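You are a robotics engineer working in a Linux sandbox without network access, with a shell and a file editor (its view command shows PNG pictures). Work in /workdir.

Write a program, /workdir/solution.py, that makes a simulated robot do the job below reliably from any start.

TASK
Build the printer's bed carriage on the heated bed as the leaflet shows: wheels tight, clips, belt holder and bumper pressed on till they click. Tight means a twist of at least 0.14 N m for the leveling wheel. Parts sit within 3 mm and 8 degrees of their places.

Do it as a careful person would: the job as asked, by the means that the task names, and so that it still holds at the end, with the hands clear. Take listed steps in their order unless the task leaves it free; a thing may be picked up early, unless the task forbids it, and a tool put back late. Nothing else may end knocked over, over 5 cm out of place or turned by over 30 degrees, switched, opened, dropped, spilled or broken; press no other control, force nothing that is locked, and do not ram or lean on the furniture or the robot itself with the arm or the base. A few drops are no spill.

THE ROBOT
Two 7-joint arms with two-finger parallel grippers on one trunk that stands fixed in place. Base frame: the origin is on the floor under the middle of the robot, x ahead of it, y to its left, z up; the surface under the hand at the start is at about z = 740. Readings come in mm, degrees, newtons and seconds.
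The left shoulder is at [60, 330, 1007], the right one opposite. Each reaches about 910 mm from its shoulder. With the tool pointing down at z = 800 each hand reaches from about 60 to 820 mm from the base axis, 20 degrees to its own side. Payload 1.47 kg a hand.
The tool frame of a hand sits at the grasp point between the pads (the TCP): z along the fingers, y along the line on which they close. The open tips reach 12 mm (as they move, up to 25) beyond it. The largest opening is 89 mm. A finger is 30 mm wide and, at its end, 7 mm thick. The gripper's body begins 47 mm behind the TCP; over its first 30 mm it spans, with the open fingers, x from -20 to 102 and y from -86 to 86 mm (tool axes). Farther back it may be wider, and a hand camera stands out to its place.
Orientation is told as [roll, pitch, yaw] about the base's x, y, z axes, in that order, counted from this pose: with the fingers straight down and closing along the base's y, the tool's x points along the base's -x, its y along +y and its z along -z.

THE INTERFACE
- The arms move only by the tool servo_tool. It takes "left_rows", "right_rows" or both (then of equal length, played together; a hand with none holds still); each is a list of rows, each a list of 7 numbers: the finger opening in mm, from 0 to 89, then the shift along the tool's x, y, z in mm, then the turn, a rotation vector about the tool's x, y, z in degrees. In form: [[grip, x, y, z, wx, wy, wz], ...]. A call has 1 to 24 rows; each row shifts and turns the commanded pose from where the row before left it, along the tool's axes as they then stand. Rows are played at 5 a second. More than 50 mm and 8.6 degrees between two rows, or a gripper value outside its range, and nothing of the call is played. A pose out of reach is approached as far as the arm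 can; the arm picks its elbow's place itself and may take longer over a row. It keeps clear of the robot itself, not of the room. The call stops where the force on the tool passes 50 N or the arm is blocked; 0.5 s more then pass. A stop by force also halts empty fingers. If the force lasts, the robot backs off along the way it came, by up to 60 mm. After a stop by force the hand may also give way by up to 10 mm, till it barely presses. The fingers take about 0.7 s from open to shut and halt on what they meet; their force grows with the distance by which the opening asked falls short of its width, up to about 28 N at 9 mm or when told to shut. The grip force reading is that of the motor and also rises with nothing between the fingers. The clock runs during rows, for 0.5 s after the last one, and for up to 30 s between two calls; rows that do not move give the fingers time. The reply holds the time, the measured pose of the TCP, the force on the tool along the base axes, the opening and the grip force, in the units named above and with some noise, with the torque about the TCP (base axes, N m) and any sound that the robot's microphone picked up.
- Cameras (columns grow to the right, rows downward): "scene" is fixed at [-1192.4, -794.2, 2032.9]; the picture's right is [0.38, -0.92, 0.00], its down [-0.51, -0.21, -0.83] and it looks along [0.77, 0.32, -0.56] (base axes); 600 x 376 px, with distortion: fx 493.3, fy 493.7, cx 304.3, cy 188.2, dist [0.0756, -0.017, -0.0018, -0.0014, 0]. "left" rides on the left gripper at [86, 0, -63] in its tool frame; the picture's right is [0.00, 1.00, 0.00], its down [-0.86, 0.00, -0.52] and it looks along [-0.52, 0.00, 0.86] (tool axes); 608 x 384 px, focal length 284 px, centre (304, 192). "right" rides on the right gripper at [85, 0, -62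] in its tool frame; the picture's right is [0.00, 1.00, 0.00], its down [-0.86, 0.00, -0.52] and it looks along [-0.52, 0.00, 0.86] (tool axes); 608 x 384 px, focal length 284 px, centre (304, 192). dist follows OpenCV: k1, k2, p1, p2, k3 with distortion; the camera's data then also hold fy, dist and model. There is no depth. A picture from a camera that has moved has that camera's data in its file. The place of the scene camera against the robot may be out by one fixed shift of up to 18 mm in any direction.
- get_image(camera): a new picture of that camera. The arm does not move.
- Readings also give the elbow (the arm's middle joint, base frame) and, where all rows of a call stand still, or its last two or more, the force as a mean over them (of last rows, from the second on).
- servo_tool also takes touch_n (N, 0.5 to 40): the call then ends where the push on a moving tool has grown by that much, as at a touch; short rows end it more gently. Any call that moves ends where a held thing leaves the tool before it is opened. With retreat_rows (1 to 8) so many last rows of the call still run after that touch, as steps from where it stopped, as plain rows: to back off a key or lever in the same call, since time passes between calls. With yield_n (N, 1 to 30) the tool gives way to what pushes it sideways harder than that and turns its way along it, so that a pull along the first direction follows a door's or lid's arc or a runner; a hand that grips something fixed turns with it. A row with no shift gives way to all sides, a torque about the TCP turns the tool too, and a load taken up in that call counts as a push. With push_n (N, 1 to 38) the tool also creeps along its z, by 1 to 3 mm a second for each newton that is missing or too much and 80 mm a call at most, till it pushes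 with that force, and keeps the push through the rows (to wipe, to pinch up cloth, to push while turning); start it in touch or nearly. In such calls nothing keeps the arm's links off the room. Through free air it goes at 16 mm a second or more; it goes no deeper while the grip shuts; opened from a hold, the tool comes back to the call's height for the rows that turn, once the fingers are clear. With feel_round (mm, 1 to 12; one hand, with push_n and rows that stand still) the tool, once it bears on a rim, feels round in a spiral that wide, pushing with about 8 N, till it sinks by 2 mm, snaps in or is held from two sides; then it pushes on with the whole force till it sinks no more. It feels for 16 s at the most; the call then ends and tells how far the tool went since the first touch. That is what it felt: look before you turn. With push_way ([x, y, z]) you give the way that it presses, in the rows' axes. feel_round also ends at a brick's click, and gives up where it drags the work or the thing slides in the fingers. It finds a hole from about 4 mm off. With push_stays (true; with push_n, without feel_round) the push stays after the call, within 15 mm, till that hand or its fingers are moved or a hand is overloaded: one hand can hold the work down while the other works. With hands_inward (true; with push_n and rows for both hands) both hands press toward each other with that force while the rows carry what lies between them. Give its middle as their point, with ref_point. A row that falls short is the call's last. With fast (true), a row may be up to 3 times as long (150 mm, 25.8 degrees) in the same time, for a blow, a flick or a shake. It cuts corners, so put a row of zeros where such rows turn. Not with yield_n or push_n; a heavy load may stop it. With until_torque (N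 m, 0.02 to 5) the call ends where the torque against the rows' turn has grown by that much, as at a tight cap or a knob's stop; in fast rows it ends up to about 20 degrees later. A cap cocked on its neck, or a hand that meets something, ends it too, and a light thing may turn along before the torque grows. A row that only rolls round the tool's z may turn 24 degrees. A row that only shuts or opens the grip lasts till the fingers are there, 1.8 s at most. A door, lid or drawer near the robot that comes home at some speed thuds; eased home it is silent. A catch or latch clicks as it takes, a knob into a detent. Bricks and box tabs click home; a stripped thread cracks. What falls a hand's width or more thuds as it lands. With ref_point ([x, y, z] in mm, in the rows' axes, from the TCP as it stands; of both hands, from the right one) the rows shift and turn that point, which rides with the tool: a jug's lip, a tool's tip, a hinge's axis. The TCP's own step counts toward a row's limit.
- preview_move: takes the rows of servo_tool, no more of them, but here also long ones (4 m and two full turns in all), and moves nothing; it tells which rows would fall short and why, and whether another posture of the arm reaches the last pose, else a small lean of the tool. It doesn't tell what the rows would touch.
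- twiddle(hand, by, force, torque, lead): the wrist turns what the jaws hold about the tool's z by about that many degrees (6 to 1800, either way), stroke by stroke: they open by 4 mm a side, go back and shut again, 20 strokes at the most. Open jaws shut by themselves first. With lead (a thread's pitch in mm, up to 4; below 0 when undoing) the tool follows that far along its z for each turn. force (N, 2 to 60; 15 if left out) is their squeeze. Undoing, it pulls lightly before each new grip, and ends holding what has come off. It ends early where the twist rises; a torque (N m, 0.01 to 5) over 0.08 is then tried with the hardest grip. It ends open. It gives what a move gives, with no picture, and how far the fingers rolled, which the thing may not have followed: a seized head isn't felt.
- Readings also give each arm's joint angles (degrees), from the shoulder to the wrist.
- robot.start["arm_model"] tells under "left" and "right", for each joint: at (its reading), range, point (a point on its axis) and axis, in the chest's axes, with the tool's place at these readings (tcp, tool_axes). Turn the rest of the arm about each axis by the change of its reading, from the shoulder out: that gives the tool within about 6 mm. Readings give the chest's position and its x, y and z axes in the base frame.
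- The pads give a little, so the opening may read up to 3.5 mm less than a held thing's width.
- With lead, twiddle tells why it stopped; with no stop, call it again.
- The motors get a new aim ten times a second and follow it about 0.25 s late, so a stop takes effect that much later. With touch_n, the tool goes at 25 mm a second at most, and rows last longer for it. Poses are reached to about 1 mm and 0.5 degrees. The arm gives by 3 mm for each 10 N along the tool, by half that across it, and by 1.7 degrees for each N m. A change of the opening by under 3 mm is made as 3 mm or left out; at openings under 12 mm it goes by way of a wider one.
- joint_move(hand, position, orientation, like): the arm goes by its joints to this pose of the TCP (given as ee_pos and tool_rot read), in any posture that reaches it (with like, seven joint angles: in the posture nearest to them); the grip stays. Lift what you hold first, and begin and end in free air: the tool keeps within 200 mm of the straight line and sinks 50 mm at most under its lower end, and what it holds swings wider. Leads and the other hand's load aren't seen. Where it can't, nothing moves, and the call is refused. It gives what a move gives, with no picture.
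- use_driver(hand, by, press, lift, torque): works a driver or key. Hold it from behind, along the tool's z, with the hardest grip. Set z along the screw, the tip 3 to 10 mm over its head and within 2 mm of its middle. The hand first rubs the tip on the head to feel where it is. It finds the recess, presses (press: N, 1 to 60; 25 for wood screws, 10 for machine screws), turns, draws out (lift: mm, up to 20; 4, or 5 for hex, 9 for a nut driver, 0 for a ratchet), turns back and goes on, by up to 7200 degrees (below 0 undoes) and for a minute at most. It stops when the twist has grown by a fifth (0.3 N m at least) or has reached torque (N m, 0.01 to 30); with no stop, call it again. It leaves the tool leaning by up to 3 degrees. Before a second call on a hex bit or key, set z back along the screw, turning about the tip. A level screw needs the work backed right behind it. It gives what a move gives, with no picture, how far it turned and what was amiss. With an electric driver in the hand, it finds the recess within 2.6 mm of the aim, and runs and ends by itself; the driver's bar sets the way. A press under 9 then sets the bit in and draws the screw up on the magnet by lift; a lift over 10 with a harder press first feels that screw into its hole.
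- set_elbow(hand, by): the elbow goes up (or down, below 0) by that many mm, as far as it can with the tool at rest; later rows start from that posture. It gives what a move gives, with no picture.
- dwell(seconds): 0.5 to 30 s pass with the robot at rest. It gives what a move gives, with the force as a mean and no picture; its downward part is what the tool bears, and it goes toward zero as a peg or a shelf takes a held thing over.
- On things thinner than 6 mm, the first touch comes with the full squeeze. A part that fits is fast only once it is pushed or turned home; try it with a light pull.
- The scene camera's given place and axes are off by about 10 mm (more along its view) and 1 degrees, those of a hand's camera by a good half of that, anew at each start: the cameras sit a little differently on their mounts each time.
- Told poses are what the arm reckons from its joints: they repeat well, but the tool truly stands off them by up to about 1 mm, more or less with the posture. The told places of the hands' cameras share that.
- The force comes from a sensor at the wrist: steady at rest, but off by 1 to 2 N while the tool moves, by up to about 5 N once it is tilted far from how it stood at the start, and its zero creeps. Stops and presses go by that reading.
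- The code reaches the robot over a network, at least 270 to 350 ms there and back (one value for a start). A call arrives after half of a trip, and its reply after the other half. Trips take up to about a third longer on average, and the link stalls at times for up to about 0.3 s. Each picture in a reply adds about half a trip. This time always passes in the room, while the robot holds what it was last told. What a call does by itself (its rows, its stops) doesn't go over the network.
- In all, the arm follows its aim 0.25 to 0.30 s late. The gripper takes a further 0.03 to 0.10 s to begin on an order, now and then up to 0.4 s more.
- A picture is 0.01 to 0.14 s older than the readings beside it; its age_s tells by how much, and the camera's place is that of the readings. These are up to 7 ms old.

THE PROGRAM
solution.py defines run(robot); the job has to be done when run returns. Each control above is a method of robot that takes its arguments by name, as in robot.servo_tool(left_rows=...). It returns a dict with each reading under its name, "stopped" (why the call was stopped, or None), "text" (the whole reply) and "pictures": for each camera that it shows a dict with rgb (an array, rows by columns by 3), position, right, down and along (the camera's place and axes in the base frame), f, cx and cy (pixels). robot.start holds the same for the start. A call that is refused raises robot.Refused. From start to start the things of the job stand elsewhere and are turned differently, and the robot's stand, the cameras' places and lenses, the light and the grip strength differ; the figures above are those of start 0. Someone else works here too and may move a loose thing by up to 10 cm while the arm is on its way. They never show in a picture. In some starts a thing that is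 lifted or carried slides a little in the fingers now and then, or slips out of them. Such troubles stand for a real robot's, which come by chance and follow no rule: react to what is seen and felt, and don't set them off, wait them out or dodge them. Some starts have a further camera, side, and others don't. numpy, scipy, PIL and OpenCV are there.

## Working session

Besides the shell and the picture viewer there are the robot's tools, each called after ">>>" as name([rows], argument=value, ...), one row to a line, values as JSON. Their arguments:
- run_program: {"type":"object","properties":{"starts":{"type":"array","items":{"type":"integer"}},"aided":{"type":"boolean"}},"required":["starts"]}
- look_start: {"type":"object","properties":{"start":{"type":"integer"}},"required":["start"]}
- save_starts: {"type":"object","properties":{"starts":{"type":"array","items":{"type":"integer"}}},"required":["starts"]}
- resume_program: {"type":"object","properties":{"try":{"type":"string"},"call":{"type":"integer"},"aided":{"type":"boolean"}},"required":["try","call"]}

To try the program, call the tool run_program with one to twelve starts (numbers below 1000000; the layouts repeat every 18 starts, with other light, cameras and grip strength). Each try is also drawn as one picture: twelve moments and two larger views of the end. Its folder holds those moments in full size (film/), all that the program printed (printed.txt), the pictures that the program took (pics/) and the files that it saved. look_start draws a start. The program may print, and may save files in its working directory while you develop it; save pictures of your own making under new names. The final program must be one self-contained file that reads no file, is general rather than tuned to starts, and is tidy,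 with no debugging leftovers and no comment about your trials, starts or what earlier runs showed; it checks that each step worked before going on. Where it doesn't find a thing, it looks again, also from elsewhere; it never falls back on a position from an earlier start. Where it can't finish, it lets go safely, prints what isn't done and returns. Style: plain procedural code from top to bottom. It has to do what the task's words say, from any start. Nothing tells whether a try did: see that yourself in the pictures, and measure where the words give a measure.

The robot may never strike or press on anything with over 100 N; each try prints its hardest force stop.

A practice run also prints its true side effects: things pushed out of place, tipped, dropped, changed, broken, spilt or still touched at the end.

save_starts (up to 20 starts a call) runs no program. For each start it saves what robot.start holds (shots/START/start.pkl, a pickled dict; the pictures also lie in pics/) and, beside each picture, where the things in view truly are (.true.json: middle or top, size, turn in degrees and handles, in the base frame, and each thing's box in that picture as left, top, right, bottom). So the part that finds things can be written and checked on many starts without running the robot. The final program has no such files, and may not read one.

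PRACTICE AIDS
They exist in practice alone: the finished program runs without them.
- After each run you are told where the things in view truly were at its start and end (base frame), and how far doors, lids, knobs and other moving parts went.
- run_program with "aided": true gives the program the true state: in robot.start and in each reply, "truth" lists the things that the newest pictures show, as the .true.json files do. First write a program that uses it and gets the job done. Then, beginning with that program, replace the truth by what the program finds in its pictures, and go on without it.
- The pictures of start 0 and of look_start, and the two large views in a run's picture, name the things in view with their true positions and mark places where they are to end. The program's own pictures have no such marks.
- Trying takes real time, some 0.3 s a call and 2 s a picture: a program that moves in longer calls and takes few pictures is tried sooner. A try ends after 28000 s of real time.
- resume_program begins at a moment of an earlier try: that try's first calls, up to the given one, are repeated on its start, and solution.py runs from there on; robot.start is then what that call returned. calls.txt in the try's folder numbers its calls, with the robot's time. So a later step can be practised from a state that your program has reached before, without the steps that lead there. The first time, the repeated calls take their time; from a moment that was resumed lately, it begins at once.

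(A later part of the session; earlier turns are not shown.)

```bash
cd /workdir && cp -r src old/src_ctx9_begin && sed -n 1,620p solution.py
```

```text
"""Build the printer's bed carriage as the leaflet shows.

Lengths are in mm and angles in degrees. A pose is a 4 x 4 matrix. Every thing
has a model of convex bodies, which is fitted to the edges in the pictures of
the hand cameras.
"""
import contextlib
import functools
import itertools

import cv2
import numpy as np
from scipy.ndimage import maximum_filter1d
from scipy.optimize import least_squares
from scipy.spatial import ConvexHull
from scipy.spatial.transform import Rotation

HANDS = ("left", "right")
TABLE = 740.0
UP = np.array([0.0, 0.0, 1.0])


# ---------------------------------------------------------------- poses

def pose(shift=(0, 0, 0), turn=(0, 0, 0)):
    matrix = np.eye(4)
    matrix[:3, :3] = Rotation.from_rotvec(np.radians(turn)).as_matrix()
    matrix[:3, 3] = shift
    return matrix


def level(x, y, z, yaw=0.0):
    return pose((x, y, z), (0, 0, yaw))


def shifted(matrix, shift):
    return pose(shift) @ matrix


def raised(matrix, height):
    return shifted(matrix, (0, 0, height))


def inverse(matrix):
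    return np.linalg.inv(matrix)


def carry(matrix, points):
    return np.asarray(points, float) @ matrix[:3, :3].T + matrix[:3, 3]


def turn_of(matrix):
    return Rotation.from_matrix(matrix[:3, :3]).as_rotvec(degrees=True)


def turn_between(one, other):
    """The smallest turn that takes one direction to the other."""
    axis = np.cross(one, other)
    angle = np.degrees(np.arctan2(length(axis), np.dot(one, other)))
    return angle * (axis / length(axis) if length(axis) > 1e-9 else heading(0))


def bearing_of(vector):
    return float(np.degrees(np.arctan2(vector[1], vector[0])))


def heading(angle):
    return np.array([np.cos(np.radians(angle)), np.sin(np.radians(angle)), 0.0])


def wrap(angle, period=360.0):
    return (angle + period / 2) % period - period / 2


def length(vector):
    return float(np.linalg.norm(vector))


def flat_gap(one, other):
    return length(one[:2, 3] - other[:2, 3])


def best_of(candidates):
    """Of tuples that begin with a score, the one with the highest."""
    return max(candidates, key=lambda each: each[0])


def nudged(matrix, change):
    """The pose shifted, and turned about its own origin."""
    result = pose(turn=change[3:]) @ matrix
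    result[:3, 3] = matrix[:3, 3] + change[:3]
    return result


# ---------------------------------------------------------------- models

def body(points):
    """A convex body: corners, face planes, and edges with their two face normals."""
    points = np.asarray(points, float)
    hull = ConvexHull(points)
    normals = hull.equations[:, :3]
    edges = []
    for face, corners in enumerate(hull.simplices):
        for k, other in enumerate(hull.neighbors[face]):
            if other > face and normals[face] @ normals[other] < 0.9999:
                edges.append([*points[np.delete(corners, k)], normals[face], normals[other]])
    return {"points": points[hull.vertices], "edges": np.array(edges),
            "planes": np.unique(hull.equations.round(5), axis=0)}


def box(xs, ys, zs):
    return body(list(itertools.product(xs, ys, zs)))


def circle(x, y, z, radius, sides=24):
    return np.array([(x, y, z) + radius * heading(360 * k / sides) for k in range(sides)])


def lathe(x, y, profile, place=np.eye(4), sides=24):
    rings = [circle(x, y, z, radius, sides) for z, radius in profile]
    return body(carry(place, np.vstack(rings)))


def line_mark(corners, normal=UP):
    """A closed line on a face, such as the rim of a hole."""
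    corners = np.asarray(corners, float)
    ends = np.roll(corners, 1, axis=0)
    return np.array([[a, b, normal, normal] for a, b in zip(corners, ends)])


def model(bodies, marks=(), step=1.2):
    """Bodies and marks, with sample points along all their edges."""
    rows = []
    for a, b, one, other in np.vstack([each["edges"] for each in bodies] + list(marks)):
        span = length(b - a)
        count = max(1, round(span / step))
        sharp = one @ other < 0.8 or one @ other > 0.9999
        for k in range(count):
            rows.append([*(a + (b - a) * (k + 0.5) / count), *((b - a) / span), *one, *other, sharp])
    rows = np.array(rows)
    return {"bodies": bodies, "points": np.vstack([each["points"] for each in bodies]),
            "at": rows[:, :3], "way": rows[:, 3:6], "one": rows[:, 6:9], "other": rows[:, 9:12],
            "sharp": rows[:, 12] > 0}


SIDES = (-1, 1)
CORNERS = [(85, 85), (85, -85), (-85, -85), (-85, 85)]
SEATS = [(34.3, 42), (0, -42), (-34.3, 42)]
BED_TOP = 749.0
SCREW_HEIGHT = 28.0
REST_HEIGHT = 24.0
ON_ITS_SIDE = pose((0, 0, 7.5), (0, 90, 0))


def both_sides(xs, ys, zs):
    return [box(xs, side * np.array(ys), zs) for side in SIDES]


def spacer_model(height):
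    return model([lathe(0, 0, [(0, 8), (height, 8)])],
                 [line_mark(circle(0, 0, height, 2.4, 12)), line_mark(circle(0, 0, 0, 2.4, 12), -UP)])


def seat_bodies(x, y):
    bodies = [box((x - 15.7, x + 15.7), (y - 11.3, y + 11.3), (4, 9.5))]
    for along, across in itertools.product(SIDES, SIDES):
        bodies.append(box((x + along * 8.6, x + along * 15.7), (y + across * 11, y + across * 15), (4, 9.5)))
    return bodies


JIG_BLOCKS = [each for side in SIDES for xs, ys in itertools.permutations([(110.7, 124), (57.8, 102)])
              for each in both_sides(side * np.array(xs), ys, (-4, 2))]
SHAPES = {
    "cover": model([box((-9, 9), (-20, 8.5), (0, 3)), box((1, 21), (-45, -20), (0, 16))],
                   [line_mark(circle(0, 0, 3, 2.5, 12))], 1.5),
    "short spacer": spacer_model(15),
    "tall spacer": spacer_model(18),
    "wheel": model([lathe(0, 0, [(0, 18.8), (14, 18.8)], sides=40)],
                   [line_mark(circle(0, 0, 14, 2.0, 12)), line_mark(circle(0, 0, 0, 2.0, 12), -UP)], 1.5),
    "bearing": model([lathe(0, 0, [(-12, 7.5), (12, 7.5)], ON_ITS_SIDE)],
                     [line_mark(carry(ON_ITS_SIDE, circle(0, 0, 12 * end, 5.8, 16)), end * heading(0))
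                      for end in SIDES]),
    "clip": model([box((-8, 8), (-15, 15), (18.5, 22))] + both_sides((-8, 8), (12, 15), (0, 18.5))),
    "bumper": model([lathe(0, 0, [(0, 8), (16, 8), (18, 6)])]),
    "holder": model([box((-9, 9), (-15, 15), (0, 10))] + both_sides((-9, 9), (1.3, 11), (10, 20))),
    "plate": model(
        [box(side * np.array([74, 96]), (-97, 97), (0, 4)) for side in SIDES]
        + both_sides((-74, 74), (27, 57), (0, 4)) + [box((-12.5, 12.5), (-27, 27), (0, 4))]
        + [each for seat in SEATS for each in seat_bodies(*seat)]
        + [lathe(0, 8 * side, [(4, 2), (9, 2)], sides=12) for side in SIDES]
        + [lathe(-85, 0, [(4, 2.5), (11.5, 2.5)], sides=12)],
        [line_mark(circle(x, y, 4, 2.75, 12)) for x, y in CORNERS], 2.0),
    "bed": model(
        [box((-124, 124), (-124, 124), (-9, -4)), box((-109.7, 109.7), (-109.7, 109.7), (-4, 0)),
         box((90.2, 102), (44.2, 61.8), (0, 7))] + JIG_BLOCKS
        + [lathe(x, y, [(0, 2), (SCREW_HEIGHT - 0.3, 2)], sides=12) for x, y in CORNERS], (), 3.0),
    "rest": model([box(side * np.array([45, 66]), (-77, 77), (0, REST_HEIGHT)) for side in SIDES]
                  + [box((-45, 45), (-8, 8), (0, 6))], (), 10.0),
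    "rack": model([box((-22, 22), (-87, 87), (0, 8))], (), 10.0),
    "leaflet": model([box((0.65 * z - 15, 205), (-220, 220), (z - 15, z)) for z in range(15, 285, 15)], (), 200.0),
}


# ---------------------------------------------------------------- fitting models to pictures

def project(picture, points):
    """Columns and rows of points that are given in the base frame."""
    local = carry(inverse(picture["camera"]), points)
    return picture["centre"] + picture["f"] * local[..., :2] / np.maximum(local[..., 2:], 1.0)


def onto_height(picture, pixels, z):
    """Where the rays through these pixels meet the level plane at z."""
    slopes = (np.asarray(pixels, float) - picture["centre"]) / picture["f"]
    rays = np.concatenate([slopes, np.ones_like(slopes[..., :1])], -1) @ picture["camera"][:3, :3].T
    eye = picture["camera"][:3, 3]
    return eye + rays * (z - eye[2]) / np.minimum(rays[..., 2:], -0.05)


def hidden(points, eye, bodies, margin):
    """Which points lie behind, or inside, bodies that are grown by the margin."""
    result = np.zeros(len(points), bool)
    for each in bodies:
        planes = each["planes"]
        outside = points @ planes[:, :3].T + planes[:, 3] - margin
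        rate = (eye - points) @ planes[:, :3].T
        crossing = -outside / np.where(np.abs(rate) < 1e-9, 1e-9, rate)
        enter = np.where(rate <= -1e-9, crossing, 0).max(1)
        leave = np.where(rate > -1e-9, crossing, 1).min(1)
        result |= enter < leave
    return result


def visible_edges(picture, shape, place):
    """Edge points of a model that the picture shows, and the edges' normals in it."""
    eye = picture["camera"][:3, 3]
    local_eye = carry(inverse(place), eye)
    sight = local_eye - shape["at"]
    one, other = (sight * shape["one"]).sum(1) > 0, (sight * shape["other"]).sum(1) > 0
    chosen = np.flatnonzero((one != other) | (shape["sharp"] & one & other))
    pixels = project(picture, carry(place, shape["at"][chosen]))
    limits = np.array(picture["rgb"].shape[1::-1]) - 5
    chosen = chosen[((pixels > 4) & (pixels < limits)).all(1)]
    chosen = chosen[~hidden(shape["at"][chosen], local_eye, shape["bodies"], -0.1)]
    for bodies, where in picture["blockers"]:
        back = inverse(where)
        chosen = chosen[~hidden(carry(back @ place, shape["at"][chosen]), carry(back, eye), bodies, 0.8)]
    points = shape["at"][chosen]
    along = (project(picture, carry(place, points + 0.1 * shape["way"][chosen]))
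             - project(picture, carry(place, points)))
    along /= np.linalg.norm(along, axis=1, keepdims=True) + 1e-12
    return points, along[:, ::-1] * [1, -1]


def edge_profiles(picture, pixels, normals, reach):
    """The colour gradient along each normal, every half pixel out to the reach."""
    steps = np.arange(-2 * reach - 1, 2 * reach + 2) / 2
    total = 0
    for aside in (-1, 0, 1):
        start = pixels + aside * normals[:, ::-1] * [1, -1]
        grid = (start[:, None] + steps[None, :, None] * normals[:, None]).astype(np.float32)
        total = total + cv2.remap(picture["smooth"], grid, None, cv2.INTER_CUBIC,
                                  borderMode=cv2.BORDER_REPLICATE)
    return np.linalg.norm(total[:, 2:] - total[:, :-2], axis=2) / 3


def nearest_edges(profiles, width):
    """Offset in pixels and strength of the likeliest edge in each profile."""
    offsets = (np.arange(profiles.shape[1]) - profiles.shape[1] // 2) / 2
    peaks = np.zeros_like(profiles)
    inner = profiles[:, 1:-1]
    peaks[:, 1:-1] = inner * (inner >= profiles[:, :-2]) * (inner > profiles[:, 2:])
    strength = peaks ** 2 / (peaks ** 2 + 10.0 ** 2)
    best = (strength * np.exp(-0.5 * (offsets / width) ** 2)).argmax(1).clip(1, len(offsets) - 2)
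    rows = np.arange(len(profiles))
    low, middle, high = (profiles[rows, best + k] for k in (-1, 0, 1))
    fine = (0.5 * (low - high) / np.minimum(low - 2 * middle + high, -1e-6)).clip(-0.5, 0.5)
    return offsets[best] + fine / 2, strength[rows, best]


def edge_rates(picture, points, normals, place):
    """Pixels along the normals for each mm of shift and each degree of turn."""
    world = carry(place, points)
    pixels = project(picture, world)
    moves = [np.broadcast_to(axis, world.shape) for axis in np.eye(3)]
    moves += [np.radians(np.cross(axis, world - place[:3, 3])) for axis in np.eye(3)]
    rates = [((project(picture, world + 0.01 * move) - pixels) * normals).sum(1) * 100 for move in moves]
    return pixels, np.stack(rates, 1)


def search(picture, shape, place, spread):
    """Of all poses within the spread, the one whose edges the picture bears out best."""
    points, normals = visible_edges(picture, shape, place)
    if len(points) < 12:
        return place
    thin = slice(None, None, 1 + len(points) // 500)
    points, normals = points[thin], normals[thin]
    pixels, rates = edge_rates(picture, points, normals, place)
    _, sizes, ways = np.linalg.svd(rates * spread / np.sqrt(len(points)), full_matrices=False)
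    pitch = 0.7
    while np.prod(2 * np.floor(2.2 * sizes / pitch) + 1) > 12000:
        pitch *= 1.15
    counts = np.floor(2.2 * sizes / pitch)
    grid = np.array(list(itertools.product(*[np.arange(-n, n + 1) * pitch / max(size, 1e-9)
                                             for n, size in zip(counts, sizes)])))
    changes = grid @ ways * spread
    moves = (changes @ rates.T).astype(np.float32)
    reach = int(min(np.abs(moves).max(), 70)) + 2
    profiles = edge_profiles(picture, pixels, normals, reach)
    profiles = cv2.dilate(profiles, np.ones((1, 2 * int(pitch) + 1)))
    profiles = profiles / (profiles + 15.0)
    columns = (2 * (moves + reach) + 0.5).astype(np.int32).clip(0, 4 * reach)
    scores = profiles[np.arange(len(points)), columns].mean(1) - 0.004 * (grid ** 2).sum(1)
    return nudged(place, changes[scores.argmax()])


def edge_terms(picture, shape, place, width):
    """Offsets to the edges in the picture, their weights, and their rates of change."""
    points, normals = visible_edges(picture, shape, place)
    if len(points) < 6:
        return np.zeros(0), np.zeros(0), np.zeros((0, 6))
    pixels, rates = edge_rates(picture, points, normals, place)
    offsets, strength = nearest_edges(edge_profiles(picture, pixels, normals, int(2 * width) + 2), width)
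    return offsets, strength / (1 + (offsets / (0.6 * width)) ** 2) ** 2, rates


def fit(pictures, shape, guess, spread):
    """The pose near the guess that fits the pictures, and the share of edges found.

    The spread tells how far the guess may be off: three shifts and three turns.
    """
    spread = np.maximum(np.array(spread, float), 1e-3)
    place = search(pictures[-1], shape, guess, spread)
    share = 0.0
    for width in (2.5, 2.0, 1.5, 1.2, 1.0, 1.0):
        terms = [edge_terms(picture, shape, place, width) for picture in pictures]
        offsets, weights, rates = (np.concatenate(column) for column in zip(*terms))
        if len(offsets) < 12:
            return place, 0.0
        so_far = np.concatenate([place[:3, 3] - guess[:3, 3], turn_of(place @ inverse(guess))])
        normal = rates.T @ (rates * weights[:, None]) + np.diag(spread ** -2)
        place = nudged(place, np.linalg.solve(normal, rates.T @ (weights * offsets) - so_far / spread ** 2))
        share = float((weights > 0.15).mean())
    return place, share


# ---------------------------------------------------------------- what stands where, and where a hand fits

SHOULDERS = {"left": np.array([60.0, 330.0, 1007.0]), "right": np.array([60.0, -330.0, 1007.0])}
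UPPER_ARM, FOREARM, WRIST_OFFSET, HAND_LENGTH = 297.7, 351.2, 76.0, 247.0
FINGERS_DOWN = pose(turn=(180, 0, 0))
WIDE_OPEN = 89.0
FINGER = model([box((-15, 15), (0, 7), (-12, 0)), box((-15, 15), (0, 13), (-50, -12))], (), 3.0)
LINKAGE = model([body([(x, y, z) for x in (-10, 10) for y, z in ((0, -47), (13, -47), (46, -72), (30, -95))])],
                (), 12.0)
PALM = model([box((-25, 25), (-50, 50), (-90, -44)), box((-37, 37), (-48, 48), (-200, -90)),
              box((-56, -30), (-16, 16), (-118, -84)), box((76, 108), (-16, 16), (-98, -56))], (), 14.0)
MAP_CORNER, MAP_SIZE = np.array([0, -900]), (1300, 1800)
cell = {}


class Snag(Exception):
    """A step went wrong in a way that calls for a new look and a new try."""


def new_thing(kind, place, state, **more):
    thing = {"kind": kind, "shape": SHAPES.get(kind), "place": place, "state": state, "quality": 0.0,
             "doubtful": False, "examined": False, **more}
    cell["things"].append(thing)
    return thing


def forget(thing):
    cell["things"] = [other for other in cell["things"] if other is not thing]


def things_that_are(state, kind=None):
    return [thing for thing in cell["things"] if thing["state"] == state and kind in (None, thing["kind"])]


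def only(kind):
    return next(thing for thing in cell["things"] if thing["kind"] == kind)


def middle_of(thing):
    points = thing["shape"]["points"]
    return carry(thing["place"], (points.min(0) + points.max(0)) / 2)


def lose(thing):
    """Drop a thing that is not as it was thought to be, and keep its place in mind for a new look."""
    forget(thing)
    cell["lost"].append(middle_of(thing))
    cell["vain"].append(middle_of(thing))


def height_map(margin, without=None):
    """The top of everything on the table, mm by mm, grown sideways by the margin.

    The back of the table, beyond the farthest of the job's things, counts as cluttered.
    """
    heights = np.full(MAP_SIZE, TABLE, np.float32)
    solids = [carry(thing["place"], each["points"]) for thing in cell["things"] if thing is not without
              for each in thing["shape"]["bodies"]]
    for points in sorted(solids, key=lambda points: points[:, 2].max()):
        outline = cv2.convexHull(np.round(4 * (points[:, :2] - MAP_CORNER)[:, ::-1]).astype(np.int32))
        cv2.fillConvexPoly(heights, outline, points[:, 2].max(), shift=2)
        cv2.polylines(heights, [outline], True, points[:, 2].max(), int(2 * margin), shift=2)
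    backs = [carry(thing["place"], thing["shape"]["points"])[:, 0].max() for thing in cell["things"]
             if thing["kind"] != "leaflet"]
    clutter = int(max(backs, default=MAP_SIZE[0]) + 70 - margin)
    heights[clutter:] = np.maximum(heights[clutter:], TABLE + 70)
    return heights


def height_at(heights, points):
    cells = np.round(points[..., :2] - MAP_CORNER).astype(int).clip(0, np.array(MAP_SIZE) - 1)
    return heights[cells[..., 0], cells[..., 1]]


def headroom(heights, poses, points):
    """For each pose, how far the points that ride with it stay above the map."""
    world = points.astype(np.float32) @ poses[:, :3, :3].transpose(0, 2, 1) + poses[:, None, :3, 3]
    return (world[..., 2] - height_at(heights, world)).min(1)


def tip_reach(opening):
    """How far the finger tips stand beyond the TCP."""
    return 25.0 - 12.8 * ((opening - 18) / 71) ** 2


def on_both_fingers(points, opening):
    return np.vstack([(points + (0, opening / 2, tip_reach(opening))) * (1, side, 1) for side in SIDES])


def hand_points(opening):
    return np.vstack([PALM["at"], on_both_fingers(LINKAGE["at"], opening)])


def wrists_of(hand, poses):
    """The middle of the wrist, and the twist of the last joint, for each pose."""
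    axis = poses[:, :3, 2]
    flange = poses[:, :3, 3] - HAND_LENGTH * axis
    away = (flange - SHOULDERS[hand]) * (1, 1, 0)
    away /= np.linalg.norm(away, axis=1, keepdims=True)
    away -= ((away * axis).sum(1) / (1 - axis[:, 2]))[:, None] * (axis - UP)
    twists = np.arctan2((away * poses[:, :3, 1]).sum(1), (away * poses[:, :3, 0]).sum(1))
    return flange - WRIST_OFFSET * away, np.degrees(twists)


def arm_strain(hand, poses):
    """How awkward each pose, and the place above it, is for the arm: endless if out of reach."""
    wrists, twists = wrists_of(hand, poses)
    spans = [np.linalg.norm(wrists + lift * UP - SHOULDERS[hand], axis=1) for lift in (0, 50)]
    column = np.linalg.norm((poses[:, :3, 3] - HAND_LENGTH * poses[:, :3, 2] - SHOULDERS[hand])[:, :2], axis=1)
    near, far = np.min(spans + [column - 15], 0), np.max(spans, 0)
    idle = other_hand(hand)
    apart = np.min([np.linalg.norm((poses[:, :3, 3] - back * poses[:, :3, 2] - spot)[:, :2], axis=1)
                    for back in (0, HAND_LENGTH + 40) for spot in (SHOULDERS[idle], parking(idle)[:3, 3])], 0)
    cost = (np.maximum(far - 620, 0) / 15 + np.maximum(210 - near, 0) / 30 + np.maximum(380 - apart, 0) / 40
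            + np.maximum(np.abs(twists) - 100, 0) / 30 + np.abs(twists) / 500)
    return np.where((far < 644) & (near > 148) & (apart > 280) & (np.abs(twists) < 165) & (wrists[:, 0] > 90),
                    cost, np.inf)


def clearance_maps(without=None):
    return {margin: height_map(margin, without) for margin in (1, 5, 10, 22)}


def strain(hand, poses, openings, maps):
    """The arm's strain plus a cost for passing close to things: endless where the hand does not fit."""
    cost = arm_strain(hand, poses)
    chosen = np.flatnonzero(np.isfinite(cost))
    poses = poses[chosen]
    fingers = np.vstack([on_both_fingers(FINGER["at"], opening) for opening in openings])
    bulk = hand_points(max(openings))
    wrists = wrists_of(hand, poses)[0]
    fits = ((headroom(maps[1], poses, fingers) > 0.8) & (headroom(maps[10], poses, bulk) > 7)
            & (wrists[:, 2] - height_at(maps[22], wrists) > 70))
    tight = 1.5 * (headroom(maps[5], poses, fingers) < 0.8) + 1.5 * (headroom(maps[22], poses, bulk) < 14)
    cost[chosen] += np.where(fits, tight, np.inf)
    return cost


# ---------------------------------------------------------------- moving the arms

def order(control, **arguments):
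    try:
        cell["reply"] = getattr(cell["robot"], control)(**arguments)
    except cell["robot"].Refused as refusal:
        raise Snag(f"the robot refused: {refusal}") from refusal
    cell["clicked"] |= "heard: snap" in cell["reply"]["text"]
    return cell["reply"]


def reading(hand, name):
    return cell["reply"][f"{hand}_{name}"]


def tool(hand):
    matrix = pose(reading(hand, "ee_pos"))
    turned = Rotation.from_euler("xyz", reading(hand, "tool_rot"), degrees=True).as_matrix()
    matrix[:3, :3] = turned @ np.diag([-1, 1, -1])
    return matrix


def hand_pose(position, side, lean=0.0):
    """The tool with its camera toward the bearing side; a lean above 0 lifts the camera."""
    return level(*position, side) @ pose(turn=(0, -lean, 0)) @ FINGERS_DOWN


def sign_of(hand):
    return float(np.sign(SHOULDERS[hand][1]))


def other_hand(hand):
    return HANDS[hand == "left"]


def outward(hand, position):
    return bearing_of(np.asarray(position)[:2] - SHOULDERS[hand][:2])


def tilt_and_side(matrix):
    """The turn that tilts the tool from straight down, and its camera's bearing before that."""
    tilt = turn_between(-UP, matrix[:3, 2])
    return tilt, bearing_of(pose(turn=-tilt)[:3, :3] @ matrix[:3, 0])


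def wrist_twist(hand, matrix):
    return float(wrists_of(hand, matrix[None])[1][0])


def line_between(start, goal, stride, spins=0):
    """Poses along the straight line, with so many whole turns added to the shortest one."""
    tilts, sides = zip(tilt_and_side(start), tilt_and_side(goal))
    swing = wrap(sides[1] - sides[0]) + 360 * spins
    way = goal[:3, 3] - start[:3, 3]
    count = int(max(length(way) / stride, (length(tilts[1] - tilts[0]) + abs(swing)) / 8.3)) + 1
    return [pose(start[:3, 3] + k * way, tilts[0] + k * (tilts[1] - tilts[0]))
            @ hand_pose((0, 0, 0), sides[0] + k * swing) for k in np.arange(1, count + 1) / count]


def play(hand, poses, grip=None, **options):
    """Send the hand through closely spaced poses; true if it got to the last."""
    if grip is not None:
        cell["grip"][hand] = float(np.clip(grip, 0, WIDE_OPEN))
    steps = [inverse(one) @ other for one, other in zip([cell["aim"][hand], *poses], poses)]
    rows = [[float(value) for value in (cell["grip"][hand], *step[:3, 3], *turn_of(step))] for step in steps]
    for first in range(0, len(rows), 24):
        reply = order("servo_tool", **{f"{hand}_rows": rows[first:first + 24]}, **options)
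        if reply["stopped"] or "out of reach" in reply["text"]:
            cell["aim"][hand] = tool(hand)
            return False
    cell["aim"][hand] = poses[-1]
    return True


def lines_through(start, goals, stride):
    poses = [start]
    for goal in goals:
        poses += line_between(poses[-1], goal, stride)
    return poses[1:]


def move(hand, *goals, stride=45.0, **options):
    return play(hand, lines_through(cell["aim"][hand], goals, stride), **options)


def set_grip(hand, opening):
    return move(hand, cell["aim"][hand], grip=opening)


def settle(hand, goal, within=0.5):
    """Go to the goal and correct the aim until the measured pose meets it."""
    move(hand, goal)
    for _ in range(3):
        miss = inverse(tool(hand)) @ goal
        if flat_gap(tool(hand), goal) < within and length(miss[:3, 3]) < 0.9 and length(turn_of(miss)) < within + 0.15:
            break
        move(hand, cell["aim"][hand] @ pose(0.85 * miss[:3, 3], 0.7 * turn_of(miss)))
    cell["aim"][hand] = goal


def upright_posture(hand, matrix):
    """Joint angles for a tool that points straight down, with the elbow up."""
    out = length(matrix[:2, 3] - SHOULDERS[hand][:2]) - WRIST_OFFSET
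    up = matrix[2, 3] + HAND_LENGTH - SHOULDERS[hand][2]
    span, slope = np.hypot(out, up), np.degrees(np.arctan2(out, up))
    upper, fore = (np.degrees(np.arccos(np.clip((one ** 2 + span ** 2 - other ** 2) / (2 * one * span), -1, 1)))
                   for one, other in ((UPPER_ARM, FOREARM), (FOREARM, UPPER_ARM)))
    shoulder = slope - upper - 10.2
    elbow = slope + fore + 12.8 - shoulder
    return [float(angle) for angle in (-sign_of(hand) * outward(hand, matrix[:3, 3]), shoulder, 0, elbow, 0,
                                       180 - shoulder - elbow, sign_of(hand) * wrist_twist(hand, matrix))]


def straighten(hand, goal):
    """Turn the hand to the goal by the joints, which also puts the elbow up."""
    order("joint_move", hand=hand, position=goal[:3, 3].tolist(), like=upright_posture(hand, goal),
          orientation=[0.0, 0.0, float(wrap(bearing_of(goal[:3, 0]) + 180))])
    cell["aim"][hand] = tool(hand)


def calmed(matrix):
    """The pose with its tilt cut down to one at which the wrist spins safely."""
    tilt, side = tilt_and_side(matrix)
    return pose(matrix[:3, 3], tilt * min(1, 35 / max(length(tilt), 1))) @ hand_pose((0, 0, 0), side)


def route(hand, goal):
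    """Poses to the goal that spin the wrist within its range and pass low over all that is in the way."""
    start = cell["aim"][hand]
    twist = sign_of(hand) * reading(hand, "joint angles")[6]
    twist += wrap(wrist_twist(hand, start) - twist)
    swing = wrist_twist(hand, goal) - twist + outward(hand, goal[:3, 3]) - outward(hand, start[:3, 3])
    spins = round((swing - wrap(tilt_and_side(goal)[1] - tilt_and_side(start)[1])) / 360)
    poses = np.array([start, *line_between(start, calmed(start), 40),
                      *line_between(calmed(start), calmed(goal), 40, spins), *line_between(calmed(goal), goal, 40)])
    points = [hand_points(cell["grip"][hand]), on_both_fingers(FINGER["points"], reading(hand, "width"))]
```

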